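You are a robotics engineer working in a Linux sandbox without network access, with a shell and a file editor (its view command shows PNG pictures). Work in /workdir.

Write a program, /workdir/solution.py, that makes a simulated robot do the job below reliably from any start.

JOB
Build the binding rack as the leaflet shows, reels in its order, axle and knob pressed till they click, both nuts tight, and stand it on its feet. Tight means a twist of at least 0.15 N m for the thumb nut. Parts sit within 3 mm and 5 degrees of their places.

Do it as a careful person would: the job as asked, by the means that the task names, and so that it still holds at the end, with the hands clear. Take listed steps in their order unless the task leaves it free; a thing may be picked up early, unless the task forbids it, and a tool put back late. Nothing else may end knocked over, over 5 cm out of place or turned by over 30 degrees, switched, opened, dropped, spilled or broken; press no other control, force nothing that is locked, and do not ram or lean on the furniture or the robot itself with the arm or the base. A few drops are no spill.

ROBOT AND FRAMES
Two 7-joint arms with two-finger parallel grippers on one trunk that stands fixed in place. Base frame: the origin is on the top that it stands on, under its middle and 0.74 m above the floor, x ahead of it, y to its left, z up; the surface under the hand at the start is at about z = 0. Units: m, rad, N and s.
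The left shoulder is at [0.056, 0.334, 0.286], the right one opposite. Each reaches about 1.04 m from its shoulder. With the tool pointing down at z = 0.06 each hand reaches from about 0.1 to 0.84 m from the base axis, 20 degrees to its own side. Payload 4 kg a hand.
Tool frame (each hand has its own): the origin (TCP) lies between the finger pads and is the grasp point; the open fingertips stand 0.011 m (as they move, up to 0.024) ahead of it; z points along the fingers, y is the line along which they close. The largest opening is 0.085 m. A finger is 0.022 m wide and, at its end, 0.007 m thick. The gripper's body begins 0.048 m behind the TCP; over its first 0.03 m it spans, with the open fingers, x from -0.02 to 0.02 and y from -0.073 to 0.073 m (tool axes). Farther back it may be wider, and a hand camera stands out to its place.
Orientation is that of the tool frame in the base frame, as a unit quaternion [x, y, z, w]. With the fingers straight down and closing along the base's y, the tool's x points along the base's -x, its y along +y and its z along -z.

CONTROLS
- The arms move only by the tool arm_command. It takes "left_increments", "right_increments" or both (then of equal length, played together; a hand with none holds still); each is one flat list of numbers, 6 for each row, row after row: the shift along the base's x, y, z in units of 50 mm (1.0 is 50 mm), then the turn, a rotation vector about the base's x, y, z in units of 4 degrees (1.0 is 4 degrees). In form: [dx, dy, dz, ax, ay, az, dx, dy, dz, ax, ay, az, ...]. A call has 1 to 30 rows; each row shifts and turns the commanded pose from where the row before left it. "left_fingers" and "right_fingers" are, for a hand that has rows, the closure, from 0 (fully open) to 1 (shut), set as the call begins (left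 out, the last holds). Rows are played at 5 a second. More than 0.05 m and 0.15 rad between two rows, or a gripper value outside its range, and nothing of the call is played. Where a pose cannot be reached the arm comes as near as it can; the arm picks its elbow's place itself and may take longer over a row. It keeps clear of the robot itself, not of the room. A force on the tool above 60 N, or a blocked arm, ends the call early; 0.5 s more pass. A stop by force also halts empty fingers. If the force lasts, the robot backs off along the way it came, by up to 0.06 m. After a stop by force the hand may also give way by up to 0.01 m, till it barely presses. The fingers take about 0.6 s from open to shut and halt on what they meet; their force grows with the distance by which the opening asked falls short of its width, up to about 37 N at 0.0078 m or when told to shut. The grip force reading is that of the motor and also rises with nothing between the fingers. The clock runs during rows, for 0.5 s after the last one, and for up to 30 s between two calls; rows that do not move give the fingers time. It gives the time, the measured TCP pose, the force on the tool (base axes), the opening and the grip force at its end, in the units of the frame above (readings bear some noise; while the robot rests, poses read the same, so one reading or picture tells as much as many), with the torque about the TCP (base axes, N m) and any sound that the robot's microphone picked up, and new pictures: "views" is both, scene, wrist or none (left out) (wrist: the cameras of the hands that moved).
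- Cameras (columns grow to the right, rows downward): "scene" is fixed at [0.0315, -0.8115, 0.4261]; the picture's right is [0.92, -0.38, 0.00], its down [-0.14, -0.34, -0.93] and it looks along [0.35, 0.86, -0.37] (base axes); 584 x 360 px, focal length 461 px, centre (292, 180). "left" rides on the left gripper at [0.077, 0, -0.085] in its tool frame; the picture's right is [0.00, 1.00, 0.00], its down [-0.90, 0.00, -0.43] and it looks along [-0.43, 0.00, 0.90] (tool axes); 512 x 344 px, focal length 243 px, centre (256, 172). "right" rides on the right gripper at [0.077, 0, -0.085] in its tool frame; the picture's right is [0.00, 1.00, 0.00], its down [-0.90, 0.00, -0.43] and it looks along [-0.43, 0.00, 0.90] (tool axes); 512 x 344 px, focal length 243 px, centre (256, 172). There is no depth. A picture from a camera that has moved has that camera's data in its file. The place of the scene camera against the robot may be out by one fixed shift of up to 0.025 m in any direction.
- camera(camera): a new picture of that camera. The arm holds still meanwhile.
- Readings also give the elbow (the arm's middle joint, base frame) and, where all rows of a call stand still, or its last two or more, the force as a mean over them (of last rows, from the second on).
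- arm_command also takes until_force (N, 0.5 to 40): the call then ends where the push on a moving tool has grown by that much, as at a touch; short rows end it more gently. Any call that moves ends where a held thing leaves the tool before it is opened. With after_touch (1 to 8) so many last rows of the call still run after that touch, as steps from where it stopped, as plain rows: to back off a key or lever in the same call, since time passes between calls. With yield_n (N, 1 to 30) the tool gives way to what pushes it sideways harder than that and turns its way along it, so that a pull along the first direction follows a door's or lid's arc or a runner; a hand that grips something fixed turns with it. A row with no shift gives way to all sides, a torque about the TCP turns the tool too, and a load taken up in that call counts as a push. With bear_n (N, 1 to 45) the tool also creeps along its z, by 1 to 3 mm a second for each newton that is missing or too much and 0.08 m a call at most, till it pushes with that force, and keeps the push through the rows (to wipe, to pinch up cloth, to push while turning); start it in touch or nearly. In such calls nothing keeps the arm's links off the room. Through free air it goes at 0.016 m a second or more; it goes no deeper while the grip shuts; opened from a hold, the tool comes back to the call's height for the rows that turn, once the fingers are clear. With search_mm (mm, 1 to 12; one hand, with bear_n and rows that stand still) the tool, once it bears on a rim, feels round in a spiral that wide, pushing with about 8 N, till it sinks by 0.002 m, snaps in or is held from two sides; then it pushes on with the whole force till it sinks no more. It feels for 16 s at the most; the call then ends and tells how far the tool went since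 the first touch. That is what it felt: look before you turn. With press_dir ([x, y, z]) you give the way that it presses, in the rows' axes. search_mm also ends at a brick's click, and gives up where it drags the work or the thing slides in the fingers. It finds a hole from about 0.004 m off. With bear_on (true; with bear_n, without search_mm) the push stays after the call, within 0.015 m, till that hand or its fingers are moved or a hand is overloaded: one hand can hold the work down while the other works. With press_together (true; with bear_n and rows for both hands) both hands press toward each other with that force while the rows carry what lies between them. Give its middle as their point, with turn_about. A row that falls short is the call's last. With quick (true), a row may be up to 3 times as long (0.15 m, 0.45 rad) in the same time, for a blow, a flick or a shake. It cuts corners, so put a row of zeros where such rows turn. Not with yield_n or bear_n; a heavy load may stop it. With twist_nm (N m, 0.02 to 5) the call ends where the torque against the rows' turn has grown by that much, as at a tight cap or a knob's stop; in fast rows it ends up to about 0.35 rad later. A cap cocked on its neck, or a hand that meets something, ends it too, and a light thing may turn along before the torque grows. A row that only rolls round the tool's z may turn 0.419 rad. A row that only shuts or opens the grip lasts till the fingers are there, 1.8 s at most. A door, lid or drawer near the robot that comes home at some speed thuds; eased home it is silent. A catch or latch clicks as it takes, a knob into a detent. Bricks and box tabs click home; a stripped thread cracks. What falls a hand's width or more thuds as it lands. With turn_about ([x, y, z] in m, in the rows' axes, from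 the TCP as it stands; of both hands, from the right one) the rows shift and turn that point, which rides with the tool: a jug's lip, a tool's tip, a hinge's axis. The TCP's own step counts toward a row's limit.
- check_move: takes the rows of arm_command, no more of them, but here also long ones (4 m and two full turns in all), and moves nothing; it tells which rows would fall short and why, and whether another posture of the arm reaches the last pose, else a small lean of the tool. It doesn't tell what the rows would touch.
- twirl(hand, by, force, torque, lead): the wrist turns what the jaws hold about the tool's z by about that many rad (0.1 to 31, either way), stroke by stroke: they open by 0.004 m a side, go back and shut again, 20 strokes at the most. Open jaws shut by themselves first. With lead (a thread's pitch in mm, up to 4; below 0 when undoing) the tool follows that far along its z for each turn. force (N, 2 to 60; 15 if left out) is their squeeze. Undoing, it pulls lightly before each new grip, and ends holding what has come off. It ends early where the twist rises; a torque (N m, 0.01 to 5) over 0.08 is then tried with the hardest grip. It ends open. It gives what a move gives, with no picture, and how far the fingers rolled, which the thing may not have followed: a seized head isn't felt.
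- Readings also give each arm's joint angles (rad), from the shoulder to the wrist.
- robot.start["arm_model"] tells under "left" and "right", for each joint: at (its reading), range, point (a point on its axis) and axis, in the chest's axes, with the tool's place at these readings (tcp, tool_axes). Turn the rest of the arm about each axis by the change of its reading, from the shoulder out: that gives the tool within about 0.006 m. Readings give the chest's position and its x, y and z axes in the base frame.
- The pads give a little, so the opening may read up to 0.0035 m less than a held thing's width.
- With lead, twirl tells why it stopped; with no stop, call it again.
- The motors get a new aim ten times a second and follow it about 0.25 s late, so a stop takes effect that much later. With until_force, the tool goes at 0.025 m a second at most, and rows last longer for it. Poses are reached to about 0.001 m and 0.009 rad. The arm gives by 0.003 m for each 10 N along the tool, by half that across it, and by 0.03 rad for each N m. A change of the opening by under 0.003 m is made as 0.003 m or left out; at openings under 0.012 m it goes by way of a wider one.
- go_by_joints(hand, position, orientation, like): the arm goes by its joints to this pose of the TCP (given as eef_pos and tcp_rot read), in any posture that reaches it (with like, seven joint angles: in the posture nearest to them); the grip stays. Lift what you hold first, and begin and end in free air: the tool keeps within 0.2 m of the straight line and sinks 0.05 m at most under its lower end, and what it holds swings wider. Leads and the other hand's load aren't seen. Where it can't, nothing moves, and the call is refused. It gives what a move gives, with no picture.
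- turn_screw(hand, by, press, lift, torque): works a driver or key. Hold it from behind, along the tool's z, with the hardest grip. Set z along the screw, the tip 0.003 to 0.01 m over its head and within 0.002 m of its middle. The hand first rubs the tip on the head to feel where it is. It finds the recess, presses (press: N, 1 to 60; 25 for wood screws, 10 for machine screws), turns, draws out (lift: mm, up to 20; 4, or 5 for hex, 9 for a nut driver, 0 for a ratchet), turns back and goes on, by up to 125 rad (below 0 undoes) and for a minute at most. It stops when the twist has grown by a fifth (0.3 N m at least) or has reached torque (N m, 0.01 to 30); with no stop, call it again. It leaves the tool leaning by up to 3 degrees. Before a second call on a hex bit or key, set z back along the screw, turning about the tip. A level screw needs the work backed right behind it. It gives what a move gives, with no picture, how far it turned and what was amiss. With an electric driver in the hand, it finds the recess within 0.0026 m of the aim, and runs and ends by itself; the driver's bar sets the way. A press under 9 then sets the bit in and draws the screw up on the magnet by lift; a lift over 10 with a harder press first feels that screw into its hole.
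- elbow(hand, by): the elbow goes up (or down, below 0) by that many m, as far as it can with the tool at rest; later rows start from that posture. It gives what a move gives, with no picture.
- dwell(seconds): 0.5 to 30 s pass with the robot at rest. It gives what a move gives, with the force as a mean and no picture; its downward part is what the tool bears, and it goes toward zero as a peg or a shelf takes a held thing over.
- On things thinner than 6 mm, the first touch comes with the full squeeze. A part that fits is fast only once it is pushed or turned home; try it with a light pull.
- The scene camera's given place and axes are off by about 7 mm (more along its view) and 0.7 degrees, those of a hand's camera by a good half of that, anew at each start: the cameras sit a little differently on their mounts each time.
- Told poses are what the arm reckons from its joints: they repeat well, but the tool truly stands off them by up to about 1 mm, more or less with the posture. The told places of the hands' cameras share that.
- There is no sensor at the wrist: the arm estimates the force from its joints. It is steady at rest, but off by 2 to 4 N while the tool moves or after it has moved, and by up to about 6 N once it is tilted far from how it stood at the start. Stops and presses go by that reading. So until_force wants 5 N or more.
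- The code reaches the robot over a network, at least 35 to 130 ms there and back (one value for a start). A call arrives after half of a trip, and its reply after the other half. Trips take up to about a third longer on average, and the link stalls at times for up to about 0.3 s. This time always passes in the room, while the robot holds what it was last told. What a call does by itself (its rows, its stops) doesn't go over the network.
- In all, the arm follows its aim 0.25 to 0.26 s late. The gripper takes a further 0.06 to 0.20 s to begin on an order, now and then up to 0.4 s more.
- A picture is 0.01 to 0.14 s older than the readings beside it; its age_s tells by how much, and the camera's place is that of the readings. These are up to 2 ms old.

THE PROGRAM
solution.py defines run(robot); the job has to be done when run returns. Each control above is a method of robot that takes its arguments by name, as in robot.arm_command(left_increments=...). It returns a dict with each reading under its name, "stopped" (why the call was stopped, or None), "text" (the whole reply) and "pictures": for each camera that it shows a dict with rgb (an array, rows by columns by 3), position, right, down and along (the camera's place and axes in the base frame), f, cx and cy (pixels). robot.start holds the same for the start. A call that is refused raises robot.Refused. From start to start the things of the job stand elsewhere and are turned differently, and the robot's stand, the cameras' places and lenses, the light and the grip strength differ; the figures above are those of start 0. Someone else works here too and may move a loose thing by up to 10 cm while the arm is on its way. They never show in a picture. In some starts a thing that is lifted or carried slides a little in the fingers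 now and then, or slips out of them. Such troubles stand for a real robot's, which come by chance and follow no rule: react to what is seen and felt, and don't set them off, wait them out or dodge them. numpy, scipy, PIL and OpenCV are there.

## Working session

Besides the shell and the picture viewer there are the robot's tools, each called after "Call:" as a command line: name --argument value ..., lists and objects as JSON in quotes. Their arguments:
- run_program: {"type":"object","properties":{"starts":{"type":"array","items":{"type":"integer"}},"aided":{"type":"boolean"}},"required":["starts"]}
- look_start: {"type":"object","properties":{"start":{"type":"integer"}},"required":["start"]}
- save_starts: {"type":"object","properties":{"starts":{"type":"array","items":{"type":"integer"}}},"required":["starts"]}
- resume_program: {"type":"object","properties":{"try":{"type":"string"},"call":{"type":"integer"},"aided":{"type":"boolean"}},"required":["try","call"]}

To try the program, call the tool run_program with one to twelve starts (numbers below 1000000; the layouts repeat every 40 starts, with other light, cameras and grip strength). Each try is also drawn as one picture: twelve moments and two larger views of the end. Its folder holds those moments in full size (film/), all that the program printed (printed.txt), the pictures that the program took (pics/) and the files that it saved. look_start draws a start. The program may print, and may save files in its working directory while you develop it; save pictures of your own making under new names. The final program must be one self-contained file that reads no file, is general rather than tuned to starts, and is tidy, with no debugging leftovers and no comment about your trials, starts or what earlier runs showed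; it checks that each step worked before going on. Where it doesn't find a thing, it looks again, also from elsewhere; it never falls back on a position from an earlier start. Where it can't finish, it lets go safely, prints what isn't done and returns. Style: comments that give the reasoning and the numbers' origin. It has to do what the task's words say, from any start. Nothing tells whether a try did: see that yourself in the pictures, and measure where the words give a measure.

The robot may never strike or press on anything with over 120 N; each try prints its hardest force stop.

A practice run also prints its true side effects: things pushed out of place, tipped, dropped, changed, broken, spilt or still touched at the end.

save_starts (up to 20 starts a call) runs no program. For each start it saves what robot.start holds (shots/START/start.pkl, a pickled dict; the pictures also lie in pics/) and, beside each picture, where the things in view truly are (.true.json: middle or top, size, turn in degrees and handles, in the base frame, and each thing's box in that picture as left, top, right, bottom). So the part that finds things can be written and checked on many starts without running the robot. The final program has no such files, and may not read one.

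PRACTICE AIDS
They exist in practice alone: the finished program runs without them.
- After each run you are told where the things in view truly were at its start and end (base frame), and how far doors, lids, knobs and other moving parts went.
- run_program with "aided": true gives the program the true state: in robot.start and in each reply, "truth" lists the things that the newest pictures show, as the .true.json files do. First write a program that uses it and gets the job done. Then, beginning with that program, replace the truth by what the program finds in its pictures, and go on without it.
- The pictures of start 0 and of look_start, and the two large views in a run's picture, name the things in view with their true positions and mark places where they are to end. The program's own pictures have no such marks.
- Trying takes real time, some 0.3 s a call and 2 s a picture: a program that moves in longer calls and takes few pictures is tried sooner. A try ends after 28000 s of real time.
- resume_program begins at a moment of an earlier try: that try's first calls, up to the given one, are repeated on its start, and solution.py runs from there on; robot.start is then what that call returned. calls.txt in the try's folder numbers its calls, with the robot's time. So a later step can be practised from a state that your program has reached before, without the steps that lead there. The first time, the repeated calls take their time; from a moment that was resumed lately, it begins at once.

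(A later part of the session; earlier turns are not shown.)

```bash
cd /workdir && F='grep -v "^  [0-9]* t[0-9]* r[0-9]* [lr] [0-9]*  .* w [0-9.]*  $"'; n=$(grep -n "PRINT Mishap: the sleeve does not" runs/025_start5/dev.txt | head -1 | cut -d: -f1); sed -n "$((n-50)),$((n+95))p" runs/025_start5/dev.txt | cut -c1-190 | sed -e 's/arm_c //' | eval $F; echo ------ 9;  n=$(grep -n "PRINT Mishap: the spacer does not" runs/025_start9/dev.txt | head -1 | cut -d: -f1); sed -n "$((n-50)),$((n+25))p" runs/025_start9/dev.txt | cut -c1-190 | sed -e 's/arm_c //' | eval $F
```

```text
  391 t646 r812 l 3  [0.4398 0.2546 0.1018] F [-0.4  2.5 -0.7] w 0.0316  
  393 t648 r814 l 2  [0.4389 0.255  0.1026] F [-0.2  2.  -1.2] w 0.0316  
  395 t649 r815 l 1 {'left_fingers': 1.0} [0.4388 0.2547 0.1026] F [-0.7  2.   1.1] w 0.0175  
  396 t651 r818 l 6  [0.4389 0.2548 0.1471] F [ 0.   1.8 -2.8] w 0.0175  
  397 t653 r821 l 7  [0.4271 0.2249 0.2324] F [-1.7  2.3 -2.9] w 0.0175  
## ckpt 397 lower 13
  398 t657 r825 go_by l   [ 0.1616 -0.0678  0.3386] F [ 1.1  1.8 -0.8] w 0.0175 dq 0.05 
    OFF v400 rail sleeve [0.171, -0.065, 0.284] tilt 2 nearest sleeve [-0. -0. 12.] held 
    measure_hold v400 sleeve None 38/0.42 38/0.53 38/0.53 40/0.55 40/0.57 34/0.53 moved [-4.7 -1.6 -1.6] turn [-1.4  3.8  0. ] est-true [-5.2 -1.9 10. ] tilt 2
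    measure v400 frame True 301/0.81 301/0.81 301/0.81 moved [ 1.   0.2 -0. ] turn [-0. -0.  0.] est-true [0.3 0.3 0.5] tilt 0 dyaw -0.3
  401 t659 r829 go_by l   [ 0.1588 -0.0688  0.3398] F [ 0.3  1.9 -2.1] w 0.0175 dq 0.04 
    OFF v403 rail sleeve [0.171, -0.065, 0.286] tilt 2 nearest sleeve [-6. -2.  9.] held 
    measure_hold v403 sleeve None 42/0.69 42/0.69 42/0.69 42/0.69 42/0.69 32/0.56 moved [-0.7 -0.3 -0.4] turn [-0.3  0.5  0. ] est-true [-6.2 -2.5  8.9] tilt 2
    measure v403 frame True 256/0.87 256/0.87 256/0.87 moved [-0.3  0.2 -0. ] turn [-0.  -0.  -0.2] est-true [-0.   0.5  0.5] tilt 0 dyaw -0.6
  404 t662 r833 l 7  [ 0.2355 -0.0431  0.3155] F [-0.9  3.8 -0.6] w 0.0175  
  405 t663 r838 l 3  [ 0.2359 -0.0442  0.3122] F [-2.   4.3  9.3] w 0.0175  
  407 t665 r859 l 2  [ 0.2354 -0.0442  0.3121] F [-1.1  4.1 17.1] w 0.0175  
  409 t667 r880 l 2  [ 0.2359 -0.0437  0.3118] F [ 0.8  3.8 24.4] w 0.0175  
  411 t669 r897 l 2  [ 0.2356 -0.0428  0.3105] F [ 1.9  3.1 29. ] w 0.0175  
  412 t670 r909 l 28 {'until_force': 7.0} [ 0.2344 -0.0417  0.3026] F [-1.2  2.7 -1.1] w 0.0175  ["stopped in row 4 (left hand): the force on the tool changed by as much as was asked; 
== feel_in SHORT sleeve [ 0.2419 -0.0402  0.2145] True
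  413 t672 r913 l 6  [ 0.2347 -0.0417  0.3006] F [ 0.1  3.6 -0.3] w 0.0175  
    feel_in -> True [ 0.2415 -0.0397  0.2124] cpu 0
  414 t673 r919 l 26 {'until_force': 7.0} [ 0.2346 -0.0416  0.3006] F [-0.1  3.9 -0.8] w 0.0175  ["stopped in row 3 (left hand): the force on the tool changed by as much as was asked; 
== feel_in SHORT sleeve [ 0.2414 -0.0396  0.2124] True
  415 t675 r930 l 6  [ 0.2366 -0.0408  0.3004] F [-0.3  2.7  5.4] w 0.0175  
  416 t677 r942 l 6  [ 0.2325 -0.042   0.3004] F [-1.7  3.5  7.2] w 0.0175  
  417 t679 r955 l 6  [ 0.236  -0.0415  0.3005] F [0.4 3.6 5.3] w 0.0175  
  418 t680 r967 l 6  [ 0.2333 -0.0427  0.3002] F [0.7 2.8 5.1] w 0.0175  
  419 t682 r977 l 6  [ 0.2354 -0.0396  0.3002] F [-1.   3.2  5. ] w 0.0175  
  420 t684 r991 l 6  [ 0.2331 -0.041   0.3003] F [-0.5  3.5  4.8] w 0.0175  
  421 t686 r1003 l 6  [ 0.2356 -0.0427  0.3005] F [0.2 3.6 4.9] w 0.0175  
  422 t688 r1017 l 6  [ 0.2341 -0.0405  0.3002] F [-0.5  2.8  4. ] w 0.0175  
  423 t690 r1030 l 6  [ 0.2356 -0.0415  0.3   ] F [-1.4  3.4  4.9] w 0.0175  
  424 t691 r1043 l 6  [ 0.2344 -0.0421  0.3001] F [-0.8  4.1  4.5] w 0.0175  
  425 t693 r1053 l 6  [ 0.2354 -0.0406  0.3003] F [-1.9  3.5  4.1] w 0.0175  
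  426 t695 r1062 l 6  [ 0.2346 -0.0432  0.3   ] F [-0.4  3.3  6.3] w 0.0175  
  427 t697 r1073 l 6  [ 0.2312 -0.0419  0.3001] F [-1.5  2.6  4.1] w 0.0175  
  428 t699 r1083 l 6  [ 0.2374 -0.0419  0.3001] F [-0.8  3.6  4.8] w 0.0175  
  429 t700 r1094 l 6  [ 0.2366 -0.0405  0.3   ] F [-1.   1.9  4.5] w 0.0175  
  430 t702 r1105 l 6  [ 0.2322 -0.0429  0.3002] F [-1.   3.4  5.9] w 0.0175  
  431 t704 r1117 l 6  [ 0.2317 -0.0413  0.3001] F [-0.3  2.3  4.4] w 0.0175  
  432 t706 r1127 l 6  [ 0.2342 -0.0397  0.3001] F [-0.3  2.7  3.8] w 0.0175  
  433 t708 r1137 l 6  [ 0.2374 -0.0427  0.2999] F [-1.4  4.2  3.8] w 0.0175  
  434 t710 r1148 l 6  [ 0.233  -0.0422  0.3001] F [-1.2  3.8  3.4] w 0.0175  
  435 t711 r1158 l 6  [ 0.2329 -0.0408  0.3   ] F [0.1 2.7 2.7] w 0.0175  
  436 t713 r1167 l 6  [ 0.2382 -0.0399  0.3001] F [-0.1  3.1  3.4] w 0.0175  
  437 t715 r1179 l 6  [ 0.2337 -0.0439  0.2999] F [-0.5  4.   3.8] w 0.0175  
  438 t717 r1191 l 6  [ 0.2367 -0.04    0.3   ] F [-0.3  3.2  4.3] w 0.0175  
    feel_in -> False [ 0.2437 -0.038   0.2119] cpu 0
PRINT Mishap: the sleeve does not go onto its place
  439 t718 r1198 l 4  [ 0.2369 -0.0399  0.3134] F [-0.1  2.  -2.8] w 0.0175  
  440 t720 r1201 l 7  [ 0.1576 -0.0689  0.3386] F [ 0.2  3.9 -1. ] w 0.0175  
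## ckpt 440 step 13
## ckpt 440 lower 13
  441 t721 r1203 go_by l   [ 0.1585 -0.069   0.3403] F [-1.4  3.8 -1.1] w 0.0175 dq 0.04 
    OFF v443 rail sleeve [0.17, -0.065, 0.299] tilt 1 nearest sleeve [-5. -2. -3.] held 
    measure_hold v443 sleeve None 43/0.40 41/0.51 41/0.51 43/0.42 41/0.63 40/0.57 moved [-0.9  0.   2.7] turn [-0.8  2.7  0. ] est-true [-5.8 -2.2 -0.5] tilt 1
    measure v443 frame True 250/0.82 250/0.82 250/0.82 moved [-0.  -0.2 -0. ] turn [-0.  -0.   0.3] est-true [-0.1  0.3  0.5] tilt 0 dyaw -0.3
  444 t724 r1207 l 7  [ 0.2343 -0.0443  0.3112] F [-1.9  2.9 -0.6] w 0.0175  
  445 t726 r1209 l 3  [ 0.234  -0.0442  0.3055] F [-1.2  1.6  0.1] w 0.0175  
  447 t727 r1211 l 2  [ 0.2343 -0.0446  0.3046] F [-1.   1.6  0.3] w 0.0175  
  449 t730 r1218 l 28 {'until_force': 7.0} [ 0.2341 -0.0449  0.2996] F [-1.1  1.9  1.2] w 0.0175  ["stopped in row 4 (left hand): the force on the tool changed by as much as was asked;
== feel_in SHORT sleeve [ 0.2419 -0.0426  0.2145] True
  450 t732 r1227 l 6  [ 0.2357 -0.0443  0.2995] F [-0.9  2.7  4.9] w 0.0175  
  451 t733 r1237 l 6  [ 0.2322 -0.0457  0.2998] F [0.4 3.1 5.7] w 0.0175  
  452 t735 r1251 l 6  [ 0.236  -0.0457  0.2995] F [-0.3  3.4  4.4] w 0.0175  
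  453 t737 r1263 l 6  [ 0.2325 -0.0446  0.2993] F [-0.2  4.2  4.2] w 0.0175  
  454 t739 r1275 l 6  [ 0.2335 -0.0467  0.2995] F [-0.6  3.4  3.7] w 0.0175  
  455 t741 r1288 l 6  [ 0.2345 -0.0428  0.2995] F [-1.4  2.2  5.2] w 0.0175  
  456 t742 r1300 l 6  [ 0.2348 -0.0463  0.2995] F [0.3 2.6 4.5] w 0.0175  
  457 t744 r1313 l 6  [ 0.2342 -0.0439  0.2996] F [0.2 2.2 4.1] w 0.0175  
  458 t746 r1326 l 6  [ 0.2335 -0.0452  0.2995] F [-0.3  2.8  2.7] w 0.0175  
  459 t748 r1338 l 6  [ 0.2351 -0.0452  0.2995] F [0.2 2.4 3.1] w 0.0175  
  460 t750 r1351 l 6  [ 0.2356 -0.043   0.2994] F [-0.1  3.   3.6] w 0.0175  
  461 t752 r1363 l 6  [ 0.231  -0.0451  0.2994] F [-0.3  2.9  3.3] w 0.0175  
  462 t753 r1374 l 6  [ 0.2373 -0.045   0.2994] F [-1.8  3.   3.7] w 0.0175  
  463 t755 r1384 l 6  [ 0.233  -0.0431  0.2995] F [-0.4  3.9  2.9] w 0.0175  
  464 t757 r1394 l 6  [ 0.2373 -0.0435  0.2994] F [1.  3.7 3.1] w 0.0175  
  465 t759 r1406 l 6  [ 0.2322 -0.0461  0.2992] F [0.2 3.9 2.8] w 0.0175  
  466 t760 r1418 l 6  [ 0.2365 -0.0445  0.2993] F [0.  2.3 2. ] w 0.0175  
  467 t762 r1429 l 6  [ 0.2336 -0.0462  0.2992] F [-1.3  2.9  3. ] w 0.0175  
  468 t764 r1442 l 6  [ 0.2351 -0.0441  0.2993] F [-0.8  4.1  3.6] w 0.0175  
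  469 t766 r1454 l 6  [ 0.2317 -0.0443  0.2994] F [-0.7  4.3  3.7] w 0.0175  
  470 t768 r1466 l 6  [ 0.2313 -0.0464  0.2993] F [-1.5  4.2  3.8] w 0.0175  
  471 t770 r1478 l 6  [ 0.2336 -0.0452  0.2993] F [-1.1  2.9  2.6] w 0.0175  
  472 t771 r1489 l 6  [ 0.2332 -0.0431  0.2993] F [-0.4  2.8  4. ] w 0.0175  
  473 t773 r1502 l 6  [ 0.2357 -0.0469  0.2992] F [1.3 1.4 4.8] w 0.0175  
    feel_in -> False [ 0.2439 -0.0448  0.2141] cpu 0
PRINT Mishap: the sleeve does not go onto its place
  474 t775 r1509 l 4  [ 0.2355 -0.0469  0.3127] F [ 0.2  3.8 -1.6] w 0.0175  
  475 t777 r1511 l 7  [ 0.1578 -0.069   0.3406] F [-1.5  3.8 -2.3] w 0.0175  
== put_down left sleeve
## ckpt 475 lower 13
  476 t779 r1515 go_by l   [0.3487 0.0879 0.2726] F [-1.7  2.  -0.4] w 0.0175 dq 0.02 
  477 t781 r1517 go_by l   [0.3866 0.1871 0.1618] F [ 0.   1.8 -1.7] w 0.0175 dq 0.02 
    OFF v479 rail sleeve [0.394, 0.197, 0.121] tilt 0 nearest sleeve [-3. -4. -0.] held 
    measure_hold v479 sleeve None 40/0.68 40/0.68 39/0.59 40/0.70 40/0.68 39/0.85 moved [3.3 4.4 0.3] turn [ 3.7 -2.6 -0. ] est-true [ 0.3  0.1 -0.2] tilt 0
    measure v479 holder True 73/0.99 73/0.99 73/0.99 moved [ 0.5 -0.8  0. ] turn [-0.  -0.  -0.1] 
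  480 t783 r1520 go_by l   [0.3895 0.1888 0.1627] F [-0.9  3.5 -2.2] w 0.0175 dq 0.03 
    measure_hold v482 sleeve None 39/0.97 39/0.97 39/0.97 39/0.95 39/0.95 39/0.95 moved [-0.2 -0.1  0.1] turn [-0.1  0.1  0. ] est-true [-0.6 -0.  -0.6] tilt 4
    measure v482 holder True 74/1.00 74/1.00 74/1.00 moved [-0.1  0.1  0. ] turn [-0. -0. -0.] 
  483 t786 r1525 l 7  [0.4365 0.2538 0.1377] F [ 0.1  2.4 -1.8] w 0.0175  
  484 t787 r1526 l 3  [0.4357 0.2538 0.1304] F [ 0.2  3.3 -1.4] w 0.0175  
  486 t789 r1529 l 2  [0.4371 0.2547 0.1305] F [ 0.3  3.3 -2.3] w 0.0175  
  488 t791 r1532 l 2  [0.4354 0.254  0.1313] F [-0.4  3.  -1.7] w 0.0175  
  490 t793 r1534 l 2  [0.437  0.2547 0.1304] F [ 0.   2.5 -1. ] w 0.0175  
  491 t794 r1536 l 10 {'until_force': 7.0} [0.4371 0.2542 0.1255] F [ 0.2  1.6 -0.7] w 0.0175  ["stopped in row 4 (left hand): the force on the tool changed by as much as was asked; th
== feel_in SHORT sleeve [0.443  0.2622 0.0399] True
  492 t796 r1539 l 6  [0.4378 0.2556 0.1232] F [-1.2  2.  -1.3] w 0.0175  
    feel_in -> True [0.4437 0.2638 0.0376] cpu 0
  493 t798 r1541 l 8 {'until_force': 7.0} [0.4375 0.2548 0.1021] F [-1.   3.1  0.8] w 0.0175  ["stopped in row 7 (left hand): the force on the tool changed by as much as was asked; the
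    lower -> sleeve off seat [1.4 1.  0.5] cpu 0
  494 t799 r1543 l 1 {'left_fingers': 0.63} [0.4375 0.2548 0.102 ] F [-0.7  3.1  0.2] w 0.0316  
  495 t801 r1544 l 5  [0.4381 0.2546 0.1373] F [ 0.   3.  -1.6] w 0.0316  
  496 t803 r1546 l 7  [0.3895 0.1889 0.1632] F [-0.1  3.4 -1.1] w 0.0316  
## ckpt 496 step 13
  497 t804 r1548 go_by l   [0.428  0.2254 0.2328] F [-0.6  0.7 -2.2] w 0.0316 dq 0.01 
== take sleeve [0.442  0.2619 0.016 ] left lean 38 side -111 cost 0.07
    measure v499 sleeve True 55/0.89 55/0.89 55/0.89 moved [ 0.  -0.6 -0. ] turn [ 0. -0. -0.] est-true [-0.   0.3 -0.5] tilt 0
  500 t808 r1550 l 7  [0.4388 0.2538 0.1472] F [ 0.1  2.4 -1.1] w 0.0316  
    measure v502 sleeve True 55/0.89 55/0.89 55/0.89 moved [ 0.1  0.  -0. ] turn [ 0. -0. -0.] est-true [ 0.1  0.3 -0.5] tilt 0
  503 t810 r1552 l 4  [0.439  0.2537 0.1137] F [-0.3  3.  -0.2] w 0.0316  
  504 t812 r1553 l 5 {'until_force': 10.0} [0.439  0.2538 0.1029] F [-0.2  2.  -0.2] w 0.0316  
  505 t813 r1554 l 3  [0.439  0.2538 0.1021] F [ 0.4  1.9 -0.4] w 0.0316  
  507 t815 r1556 l 1 {'left_fingers': 1.0} [0.4394 0.2528 0.1022] F [-0.1  1.7 -0.8] w 0.0187  
  508 t816 r1558 l 6  [0.4391 0.2524 0.1472] F [-0.9  2.6 -3.3] w 0.0187  
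  509 t818 r1561 l 7  [0.4285 0.2263 0.2324] F [ 0.5  1.4 -2.8] w 0.0187  
## ckpt 509 lower 13
  510 t822 r1565 go_by l   [ 0.1629 -0.0682  0.3381] F [ 1.   2.1 -1.4] w 0.0187 dq 0.04 
    measure_hold v512 sleeve None 39/0.90 39/0.85 39/0.87 39/0.90 41/0.80 41/0.80 moved [ 0.6 -0.1  0.5] turn [ 0.1 -0.5 -0. ] est-true [ 0.2  0.2 -0.1] tilt 0
    measure v512 frame True 310/0.84 310/0.84 310/0.84 moved [-0.1  0.3 -0. ] turn [-0.  -0.   0.1] est-true [-0.2  0.5  0.5] tilt 0 dyaw -0.1
  513 t825 r1569 l 6  [ 0.2329 -0.0448  0.3127] F [-0.6  1.4 -1. ] w 0.0187  
  514 t826 r1571 l 3  [ 0.2343 -0.0452  0.3061] F [-0.7  3.3  0.5] w 0.0187  
  516 t828 r1573 l 2  [ 0.2327 -0.0452  0.305 ] F [ 0.4  3.9 -0.9] w 0.0187  
  518 t835 r1590 l 28 {'until_force': 7.0} [ 0.2331 -0.0452  0.1872] F [-0.9  1.8 -0.3] w 0.0187  ["stopped in row 27 (left hand): the force on the tool changed by as much as was asked
    lower -> sleeve off seat [-0.1 -0.1  0.5] cpu 0
  519 t836 r1595 l 1 {'left_fingers': 0.62} [ 0.233  -0.0452  0.1872] F [-0.9  1.7 -1. ] w 0.0324  
  520 t839 r1598 l 13  [ 0.2324 -0.0452  0.3143] F [ 0.1  1.8 -2.4] w 0.0324  
  521 t841 r1599 l 6  [ 0.1628 -0.0675  0.3377] F [0.1 2.3 0. ] w 0.0324  
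## ckpt 521 step 14
  522 t844 r1602 go_by l   [0.3514 0.1828 0.3933] F [-0.3  1.1 -1.7] w 0.0324 dq 0.00 
  523 t848 r1604 go_by l   [0.3014 0.3946 0.45  ] F [ 0.1  1.  -1.2] w 0.0324 dq 0.07 
  524 t849 r1604 r 1 {'right_fingers': 0.32} [ 0.2371 -0.5066  0.4501] F [-0.7  0.2  2. ] w 0.0585  
  525 t852 r1606 go_by r   [ 0.3838 -0.1098  0.3138] F [-0.5 -2.4  0.7] w 0.0585 dq 0.05 
  526 t855 r1608 go_by r   [0.1353 0.1658 0.1574] F [ 1.3 -1.7  1.2] w 0.0585 dq 0.03 
------ 9
    lower -> teal reel off seat [-0.2  0.2  0.5] cpu 0
  242 t412 r490 r 1 {'right_fingers': 0.19} [0.4628 0.1002 0.1348] F [1.1 1.  0.3] w 0.0692  
  243 t416 r492 r 13  [0.4628 0.1005 0.255 ] F [ 2.6  0.5 -1.8] w 0.0692  
  244 t418 r493 r 6  [0.4992 0.0356 0.2798] F [ 2.5  2.5 -1.1] w 0.0692  
## ckpt 244 step 7
  245 t419 r498 r 1 {'right_fingers': 0.56} [0.4993 0.0355 0.2797] F [ 2.5  2.5 -1. ] w 0.0372  
  246 t423 r500 go_by r   [ 0.2498 -0.2278  0.1577] F [ 1.6  2.  -0.5] w 0.0372 dq 0.01 
== take spacer [ 0.2157 -0.2083 -0.    ] right lean 38 side -30 cost 0.24
    measure v248 spacer True 25/1.00 25/1.00 25/1.00 moved [0.2 0.1 0. ] turn [-0. -0. -0.] est-true [ 1.9 -0.1 -0. ] tilt 0
  249 t426 r503 r 7  [ 0.2226 -0.2126  0.0731] F [ 0.6  1.  -1.3] w 0.0372  
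    measure v251 spacer True 25/1.00 25/1.00 25/1.00 moved [ 0.1 -0.2 -0. ] turn [-0. -0. -0.] est-true [ 2.  -0.3 -0. ] tilt 0
  252 t428 r505 r 4  [ 0.223  -0.2123  0.0391] F [ 0.   0.3 -1.1] w 0.0372  
  253 t430 r506 r 5 {'until_force': 10.0} [ 0.2234 -0.212   0.0284] F [ 1.   1.4 -0.2] w 0.0372  
  254 t431 r507 r 3  [ 0.2232 -0.2121  0.0281] F [ 0.4  0.7 -0.9] w 0.0372  
  256 t433 r509 r 1 {'right_fingers': 1.0} [ 0.223  -0.2125  0.0281] F [ 0.3  1.  -1.1] w 0.0236  
  257 t435 r511 r 6  [ 0.2232 -0.2129  0.0724] F [ 2.3  1.4 -1.5] w 0.0236  
  258 t437 r514 r 7  [ 0.2501 -0.2279  0.1576] F [ 0.6  1.3 -1.3] w 0.0236  
## ckpt 258 lower 7
  259 t441 r518 go_by r   [0.4815 0.0259 0.2804] F [1.2 1.4 0.1] w 0.0236 dq 0.01 
    measure_hold v261 spacer None 19/0.79 19/0.79 19/0.79 19/0.79 19/0.68 19/0.68 moved [ 0.2  0.1 -0.1] turn [-0.1 -0.1 -0. ] est-true [ 0.7 -0.2  1.1] tilt 0
    measure v261 frame True 165/0.88 165/0.88 165/0.88 moved [ 0.5 -0.2  0. ] turn [-0.   0.   0.1] est-true [1.7 0.4 0.5] tilt 0 dyaw -0.2
  262 t444 r522 r 6  [0.4627 0.0966 0.255 ] F [ 0.7 -0.3 -1.2] w 0.0236  
  263 t445 r523 r 3  [0.463  0.0967 0.2479] F [ 0.6 -1.5 -0.8] w 0.0236  
  265 t447 r530 r 21 {'until_force': 7.0} [0.4622 0.097  0.2372] F [ 1.  -2.  -0.1] w 0.0224  ["stopped in row 5 (right hand): the force on the tool changed by as much as was asked; th
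== feel_in SHORT spacer [0.4602 0.105  0.2091] True
  266 t449 r542 r 6  [0.4624 0.099  0.2415] F [-1.3 -2.5  7.7] w 0.0224  
  267 t451 r552 r 6  [0.4621 0.0972 0.2377] F [ 0.3 -2.2  3.3] w 0.0224  
  268 t453 r564 r 6  [0.462  0.0966 0.2374] F [-0.9  0.9  2.7] w 0.0224  
  269 t455 r573 r 6  [0.462  0.098  0.2401] F [-0.8 -0.8  6.2] w 0.0224  
  270 t457 r583 r 6  [0.4624 0.0957 0.2375] F [-0.1  1.6  1.7] w 0.0224  
  271 t458 r593 r 6  [0.4612 0.0975 0.2402] F [-0.3 -1.5  5.5] w 0.0224  
  272 t460 r602 r 6  [0.4625 0.0977 0.2404] F [-0.9 -0.9  7.7] w 0.0224  
  273 t462 r615 r 6  [0.4639 0.0967 0.2375] F [ 0.6 -0.6  2.5] w 0.0224  
  274 t464 r625 r 6  [0.4619 0.0989 0.2408] F [ 1.5 -1.   6.9] w 0.0224  
  275 t466 r636 r 6  [0.4628 0.0955 0.2376] F [ 2.  -0.6  3.3] w 0.0224  
  276 t468 r646 r 6  [0.461  0.0984 0.2404] F [ 1.  -0.8  6.3] w 0.0224  
  277 t469 r656 r 6  [0.4607 0.0958 0.2375] F [ 1.7 -0.4  3.1] w 0.0224  
  278 t471 r668 r 6  [0.4616 0.0945 0.2373] F [0.5 1.1 3.1] w 0.0224  
  279 t473 r679 r 6  [0.4634 0.0984 0.2416] F [-0.5 -0.2  8.2] w 0.0224  
  280 t475 r690 r 6  [0.4625 0.094  0.2375] F [0.4 0.4 2.1] w 0.0224  
  281 t477 r701 r 6  [0.4617 0.0972 0.2408] F [ 0.3 -1.4  6.1] w 0.0224  
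  282 t478 r712 r 6  [0.4633 0.0954 0.2399] F [-0.6 -0.9  6.1] w 0.0224  
  283 t480 r724 r 6  [0.4618 0.0959 0.2388] F [1.5 0.4 3.6] w 0.0224  
  284 t482 r735 r 6  [0.4601 0.0977 0.2396] F [0.8 1.2 4.6] w 0.0224  
  285 t484 r748 r 6  [0.4598 0.0998 0.2408] F [-0.1  0.   6.4] w 0.0224  
  286 t486 r759 r 6  [0.4611 0.1004 0.2408] F [-1.4 -0.3  8.3] w 0.0224  
  287 t488 r771 r 6  [0.4638 0.0968 0.2376] F [-1.   0.7  3.9] w 0.0224  
  288 t489 r781 r 6  [0.4615 0.0967 0.2393] F [1.3 0.9 5.3] w 0.0224  
  289 t491 r793 r 6  [0.4599 0.0992 0.2406] F [-0.6 -0.5  7.2] w 0.0224  
    feel_in -> False [0.458  0.1073 0.2125] cpu 0
PRINT Mishap: the spacer does not go onto its place
  290 t493 r797 r 4  [0.4597 0.0988 0.2498] F [ 0.2 -0.4 -0.4] w 0.0224  
  291 t495 r800 r 7  [0.482  0.0257 0.2802] F [ 0.8  0.7 -0.1] w 0.0224  
## ckpt 291 step 7
## ckpt 291 lower 7
  292 t496 r801 go_by r   [0.4818 0.0261 0.2798] F [0.8 0.7 0. ] w 0.0224 dq 0.01 
    measure_hold v294 spacer None 18/0.39 18/0.44 17/0.29 17/0.35 18/0.72 18/0.72 moved [ 0.4 -1.3  1.4] turn [-12.1  -3.4  -0.1] est-true [ 1.5 -2.2  1.1] tilt 24
    measure v294 frame True 165/0.84 165/0.82 165/0.84 moved [ 0.2 -2.7 -0. ] turn [-0.   0.   4.4] est-true [2.  0.7 0.5] tilt 0 dyaw 0.2
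  295 t498 r805 go_by r   [0.4959 0.0067 0.2772] F [ 1.7 -0.2 -0.8] w 0.0224 dq 0.01 
    measure_hold v297 spacer None 18/0.72 18/0.78 18/0.78 18/0.61 16/0.62 18/0.72 moved [0.  0.  0.1] turn [-0.2 -0.1 -0. ] est-true [ 2.3 -2.4  1.6] tilt 12
    measure v297 frame True 118/0.85 118/0.85 118/0.85 moved [-0.2  0.1 -0. ] turn [-0.  -0.  -0.2] est-true [1.7 0.8 0.5] tilt 0 dyaw 0.1
  298 t501 r809 r 7  [0.4639 0.094  0.2508] F [1.6 0.2 0.9] w 0.0224  
  299 t502 r811 r 3  [0.4645 0.0936 0.2451] F [ 1.6 -0.8  0.3] w 0.0224  
  301 t505 r816 r 21 {'until_force': 7.0} [0.4647 0.0932 0.2393] F [1.3 0.8 0.4] w 0.0224  ["stopped in row 4 (right hand): the force on the tool changed by as much as was asked; the c
== feel_in SHORT spacer [0.461  0.1042 0.2147] True
  302 t507 r823 r 6  [0.4639 0.0953 0.2398] F [1.5 0.3 4.9] w 0.0224  
  303 t509 r830 r 6  [0.4647 0.0918 0.2384] F [0.3 0.  3. ] w 0.0224  
  304 t510 r839 r 6  [0.465  0.0942 0.2396] F [ 0.7 -0.4  3.6] w 0.0224  
  305 t512 r846 r 6  [0.4638 0.0931 0.2381] F [ 2.9 -0.6  2.4] w 0.0224  
  306 t514 r854 r 6  [0.4656 0.0934 0.2393] F [1.8 0.1 4.9] w 0.0224  
  307 t516 r861 r 6  [0.4656 0.092  0.2396] F [2.3 0.2 4.9] w 0.0224  
  308 t518 r868 r 6  [0.4641 0.0935 0.2386] F [1.5 0.  2.9] w 0.0224  
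  309 t520 r876 r 6  [0.463  0.0944 0.2391] F [2.9 0.5 4.2] w 0.0224  
  310 t521 r882 r 6  [0.4651 0.0912 0.2394] F [3.3 0.8 3.6] w 0.0224  
  311 t523 r889 r 6  [0.4671 0.0908 0.2409] F [ 2.5 -0.8  6.2] w 0.0224  
  312 t525 r895 r 6  [0.4643 0.0956 0.2396] F [ 2.9 -0.3  4.2] w 0.0224  
```

```bash
cd /workdir && grep -hE "measure v[0-9]* frame" runs/025_start*/dev.txt | awk '{print $4}' | sort | uniq -c; grep -E "measure v[0-9]* frame LOST|find ->|== find" runs/025_start{5,7}/dev.txt | cut -c1-200; echo; grep -E "SHORT|feel_in ->" runs/025_start*/dev.txt | cut -c10-150 | awk '{print $1,$4,$5,$NF}' | grep SHORT -c;  grep -E "SHORT" runs/025_start*/dev.txt | sed 's/.*SHORT //; s/\[.*\]//; s/.* reel/reel/' | sort | uniq -c
```

```text
      6 LOST
    304 True
runs/025_start5/dev.txt:    measure v708 frame LOST 244/0.23 242/0.24 251/0.27 moved [0. 0. 0.] turn [0. 0. 0.] est-true [  3.6 -11.1   0.5] tilt 0 dyaw 9.8
runs/025_start5/dev.txt:== find frame [ 0.2988 -0.1121 -0.    ] 2
runs/025_start5/dev.txt:    find -> [ 0.2894 -0.1005  0.    ]  None est-true [-0.3  0.3  0.5] tilt 0 dyaw 0.3 cpu 4
runs/025_start7/dev.txt:    measure v715 frame LOST 392/0.51 392/0.51 392/0.50 moved [0. 0. 0.] turn [0. 0. 0.] est-true [-1.2 -0.4  0.5] tilt 0 dyaw 0.1
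runs/025_start7/dev.txt:== find frame [0.3088 0.1051 0.    ] 2
runs/025_start7/dev.txt:    find -> [ 0.3093  0.1061 -0.    ]  None est-true [-0.7  0.5  0.5] tilt 0 dyaw 0.3 cpu 2
runs/025_start7/dev.txt:    measure v730 frame LOST 353/0.49 353/0.49 353/0.49 moved [ 0.  0. -0.] turn [0. 0. 0.] est-true [-0.7  0.5  0.5] tilt 0 dyaw 0.3
runs/025_start7/dev.txt:== find frame [ 0.3093  0.1061 -0.    ] 2
runs/025_start7/dev.txt:    find -> [ 0.309   0.1058 -0.    ]  None est-true [-1.   0.5  0.5] tilt 0 dyaw -0.1 cpu 2
runs/025_start7/dev.txt:    measure v745 frame LOST 352/0.50 353/0.50 353/0.50 moved [ 0.  0. -0.] turn [0. 0. 0.] est-true [-1.   0.5  0.5] tilt 0 dyaw -0.1
runs/025_start7/dev.txt:== find frame [ 0.309   0.1058 -0.    ] 2
runs/025_start7/dev.txt:    find -> [ 0.3091  0.1059 -0.    ]  None est-true [-0.9  0.6  0.5] tilt 0 dyaw -0.2 cpu 2
runs/025_start7/dev.txt:    measure v760 frame LOST 352/0.52 351/0.52 351/0.52 moved [0. 0. 0.] turn [0. 0. 0.] est-true [-0.9  0.6  0.5] tilt 0 dyaw -0.2
runs/025_start7/dev.txt:== find frame [ 0.3091  0.1059 -0.    ] 2
runs/025_start7/dev.txt:    find -> [ 0.3092  0.1058 -0.    ]  None est-true [-0.8  0.5  0.5] tilt 0 dyaw -0.2 cpu 2
runs/025_start7/dev.txt:    measure v775 frame LOST 350/0.49 350/0.49 350/0.49 moved [ 0.  0. -0.] turn [0. 0. 0.] est-true [-0.8  0.5  0.5] tilt 0 dyaw -0.2
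runs/025_start7/dev.txt:== find frame [ 0.3092  0.1058 -0.    ] 2
runs/025_start7/dev.txt:    find -> [ 0.309   0.1059 -0.    ]  None est-true [-1.   0.6  0.5] tilt 0 dyaw -0.2 cpu 2

0
      5 cheek  False
      5 knob  True
      2 nut  True
      1 reel  False
      1 reel  True
     24 sleeve  False
     10 sleeve  True
      1 spacer  False
     14 spacer  True
```

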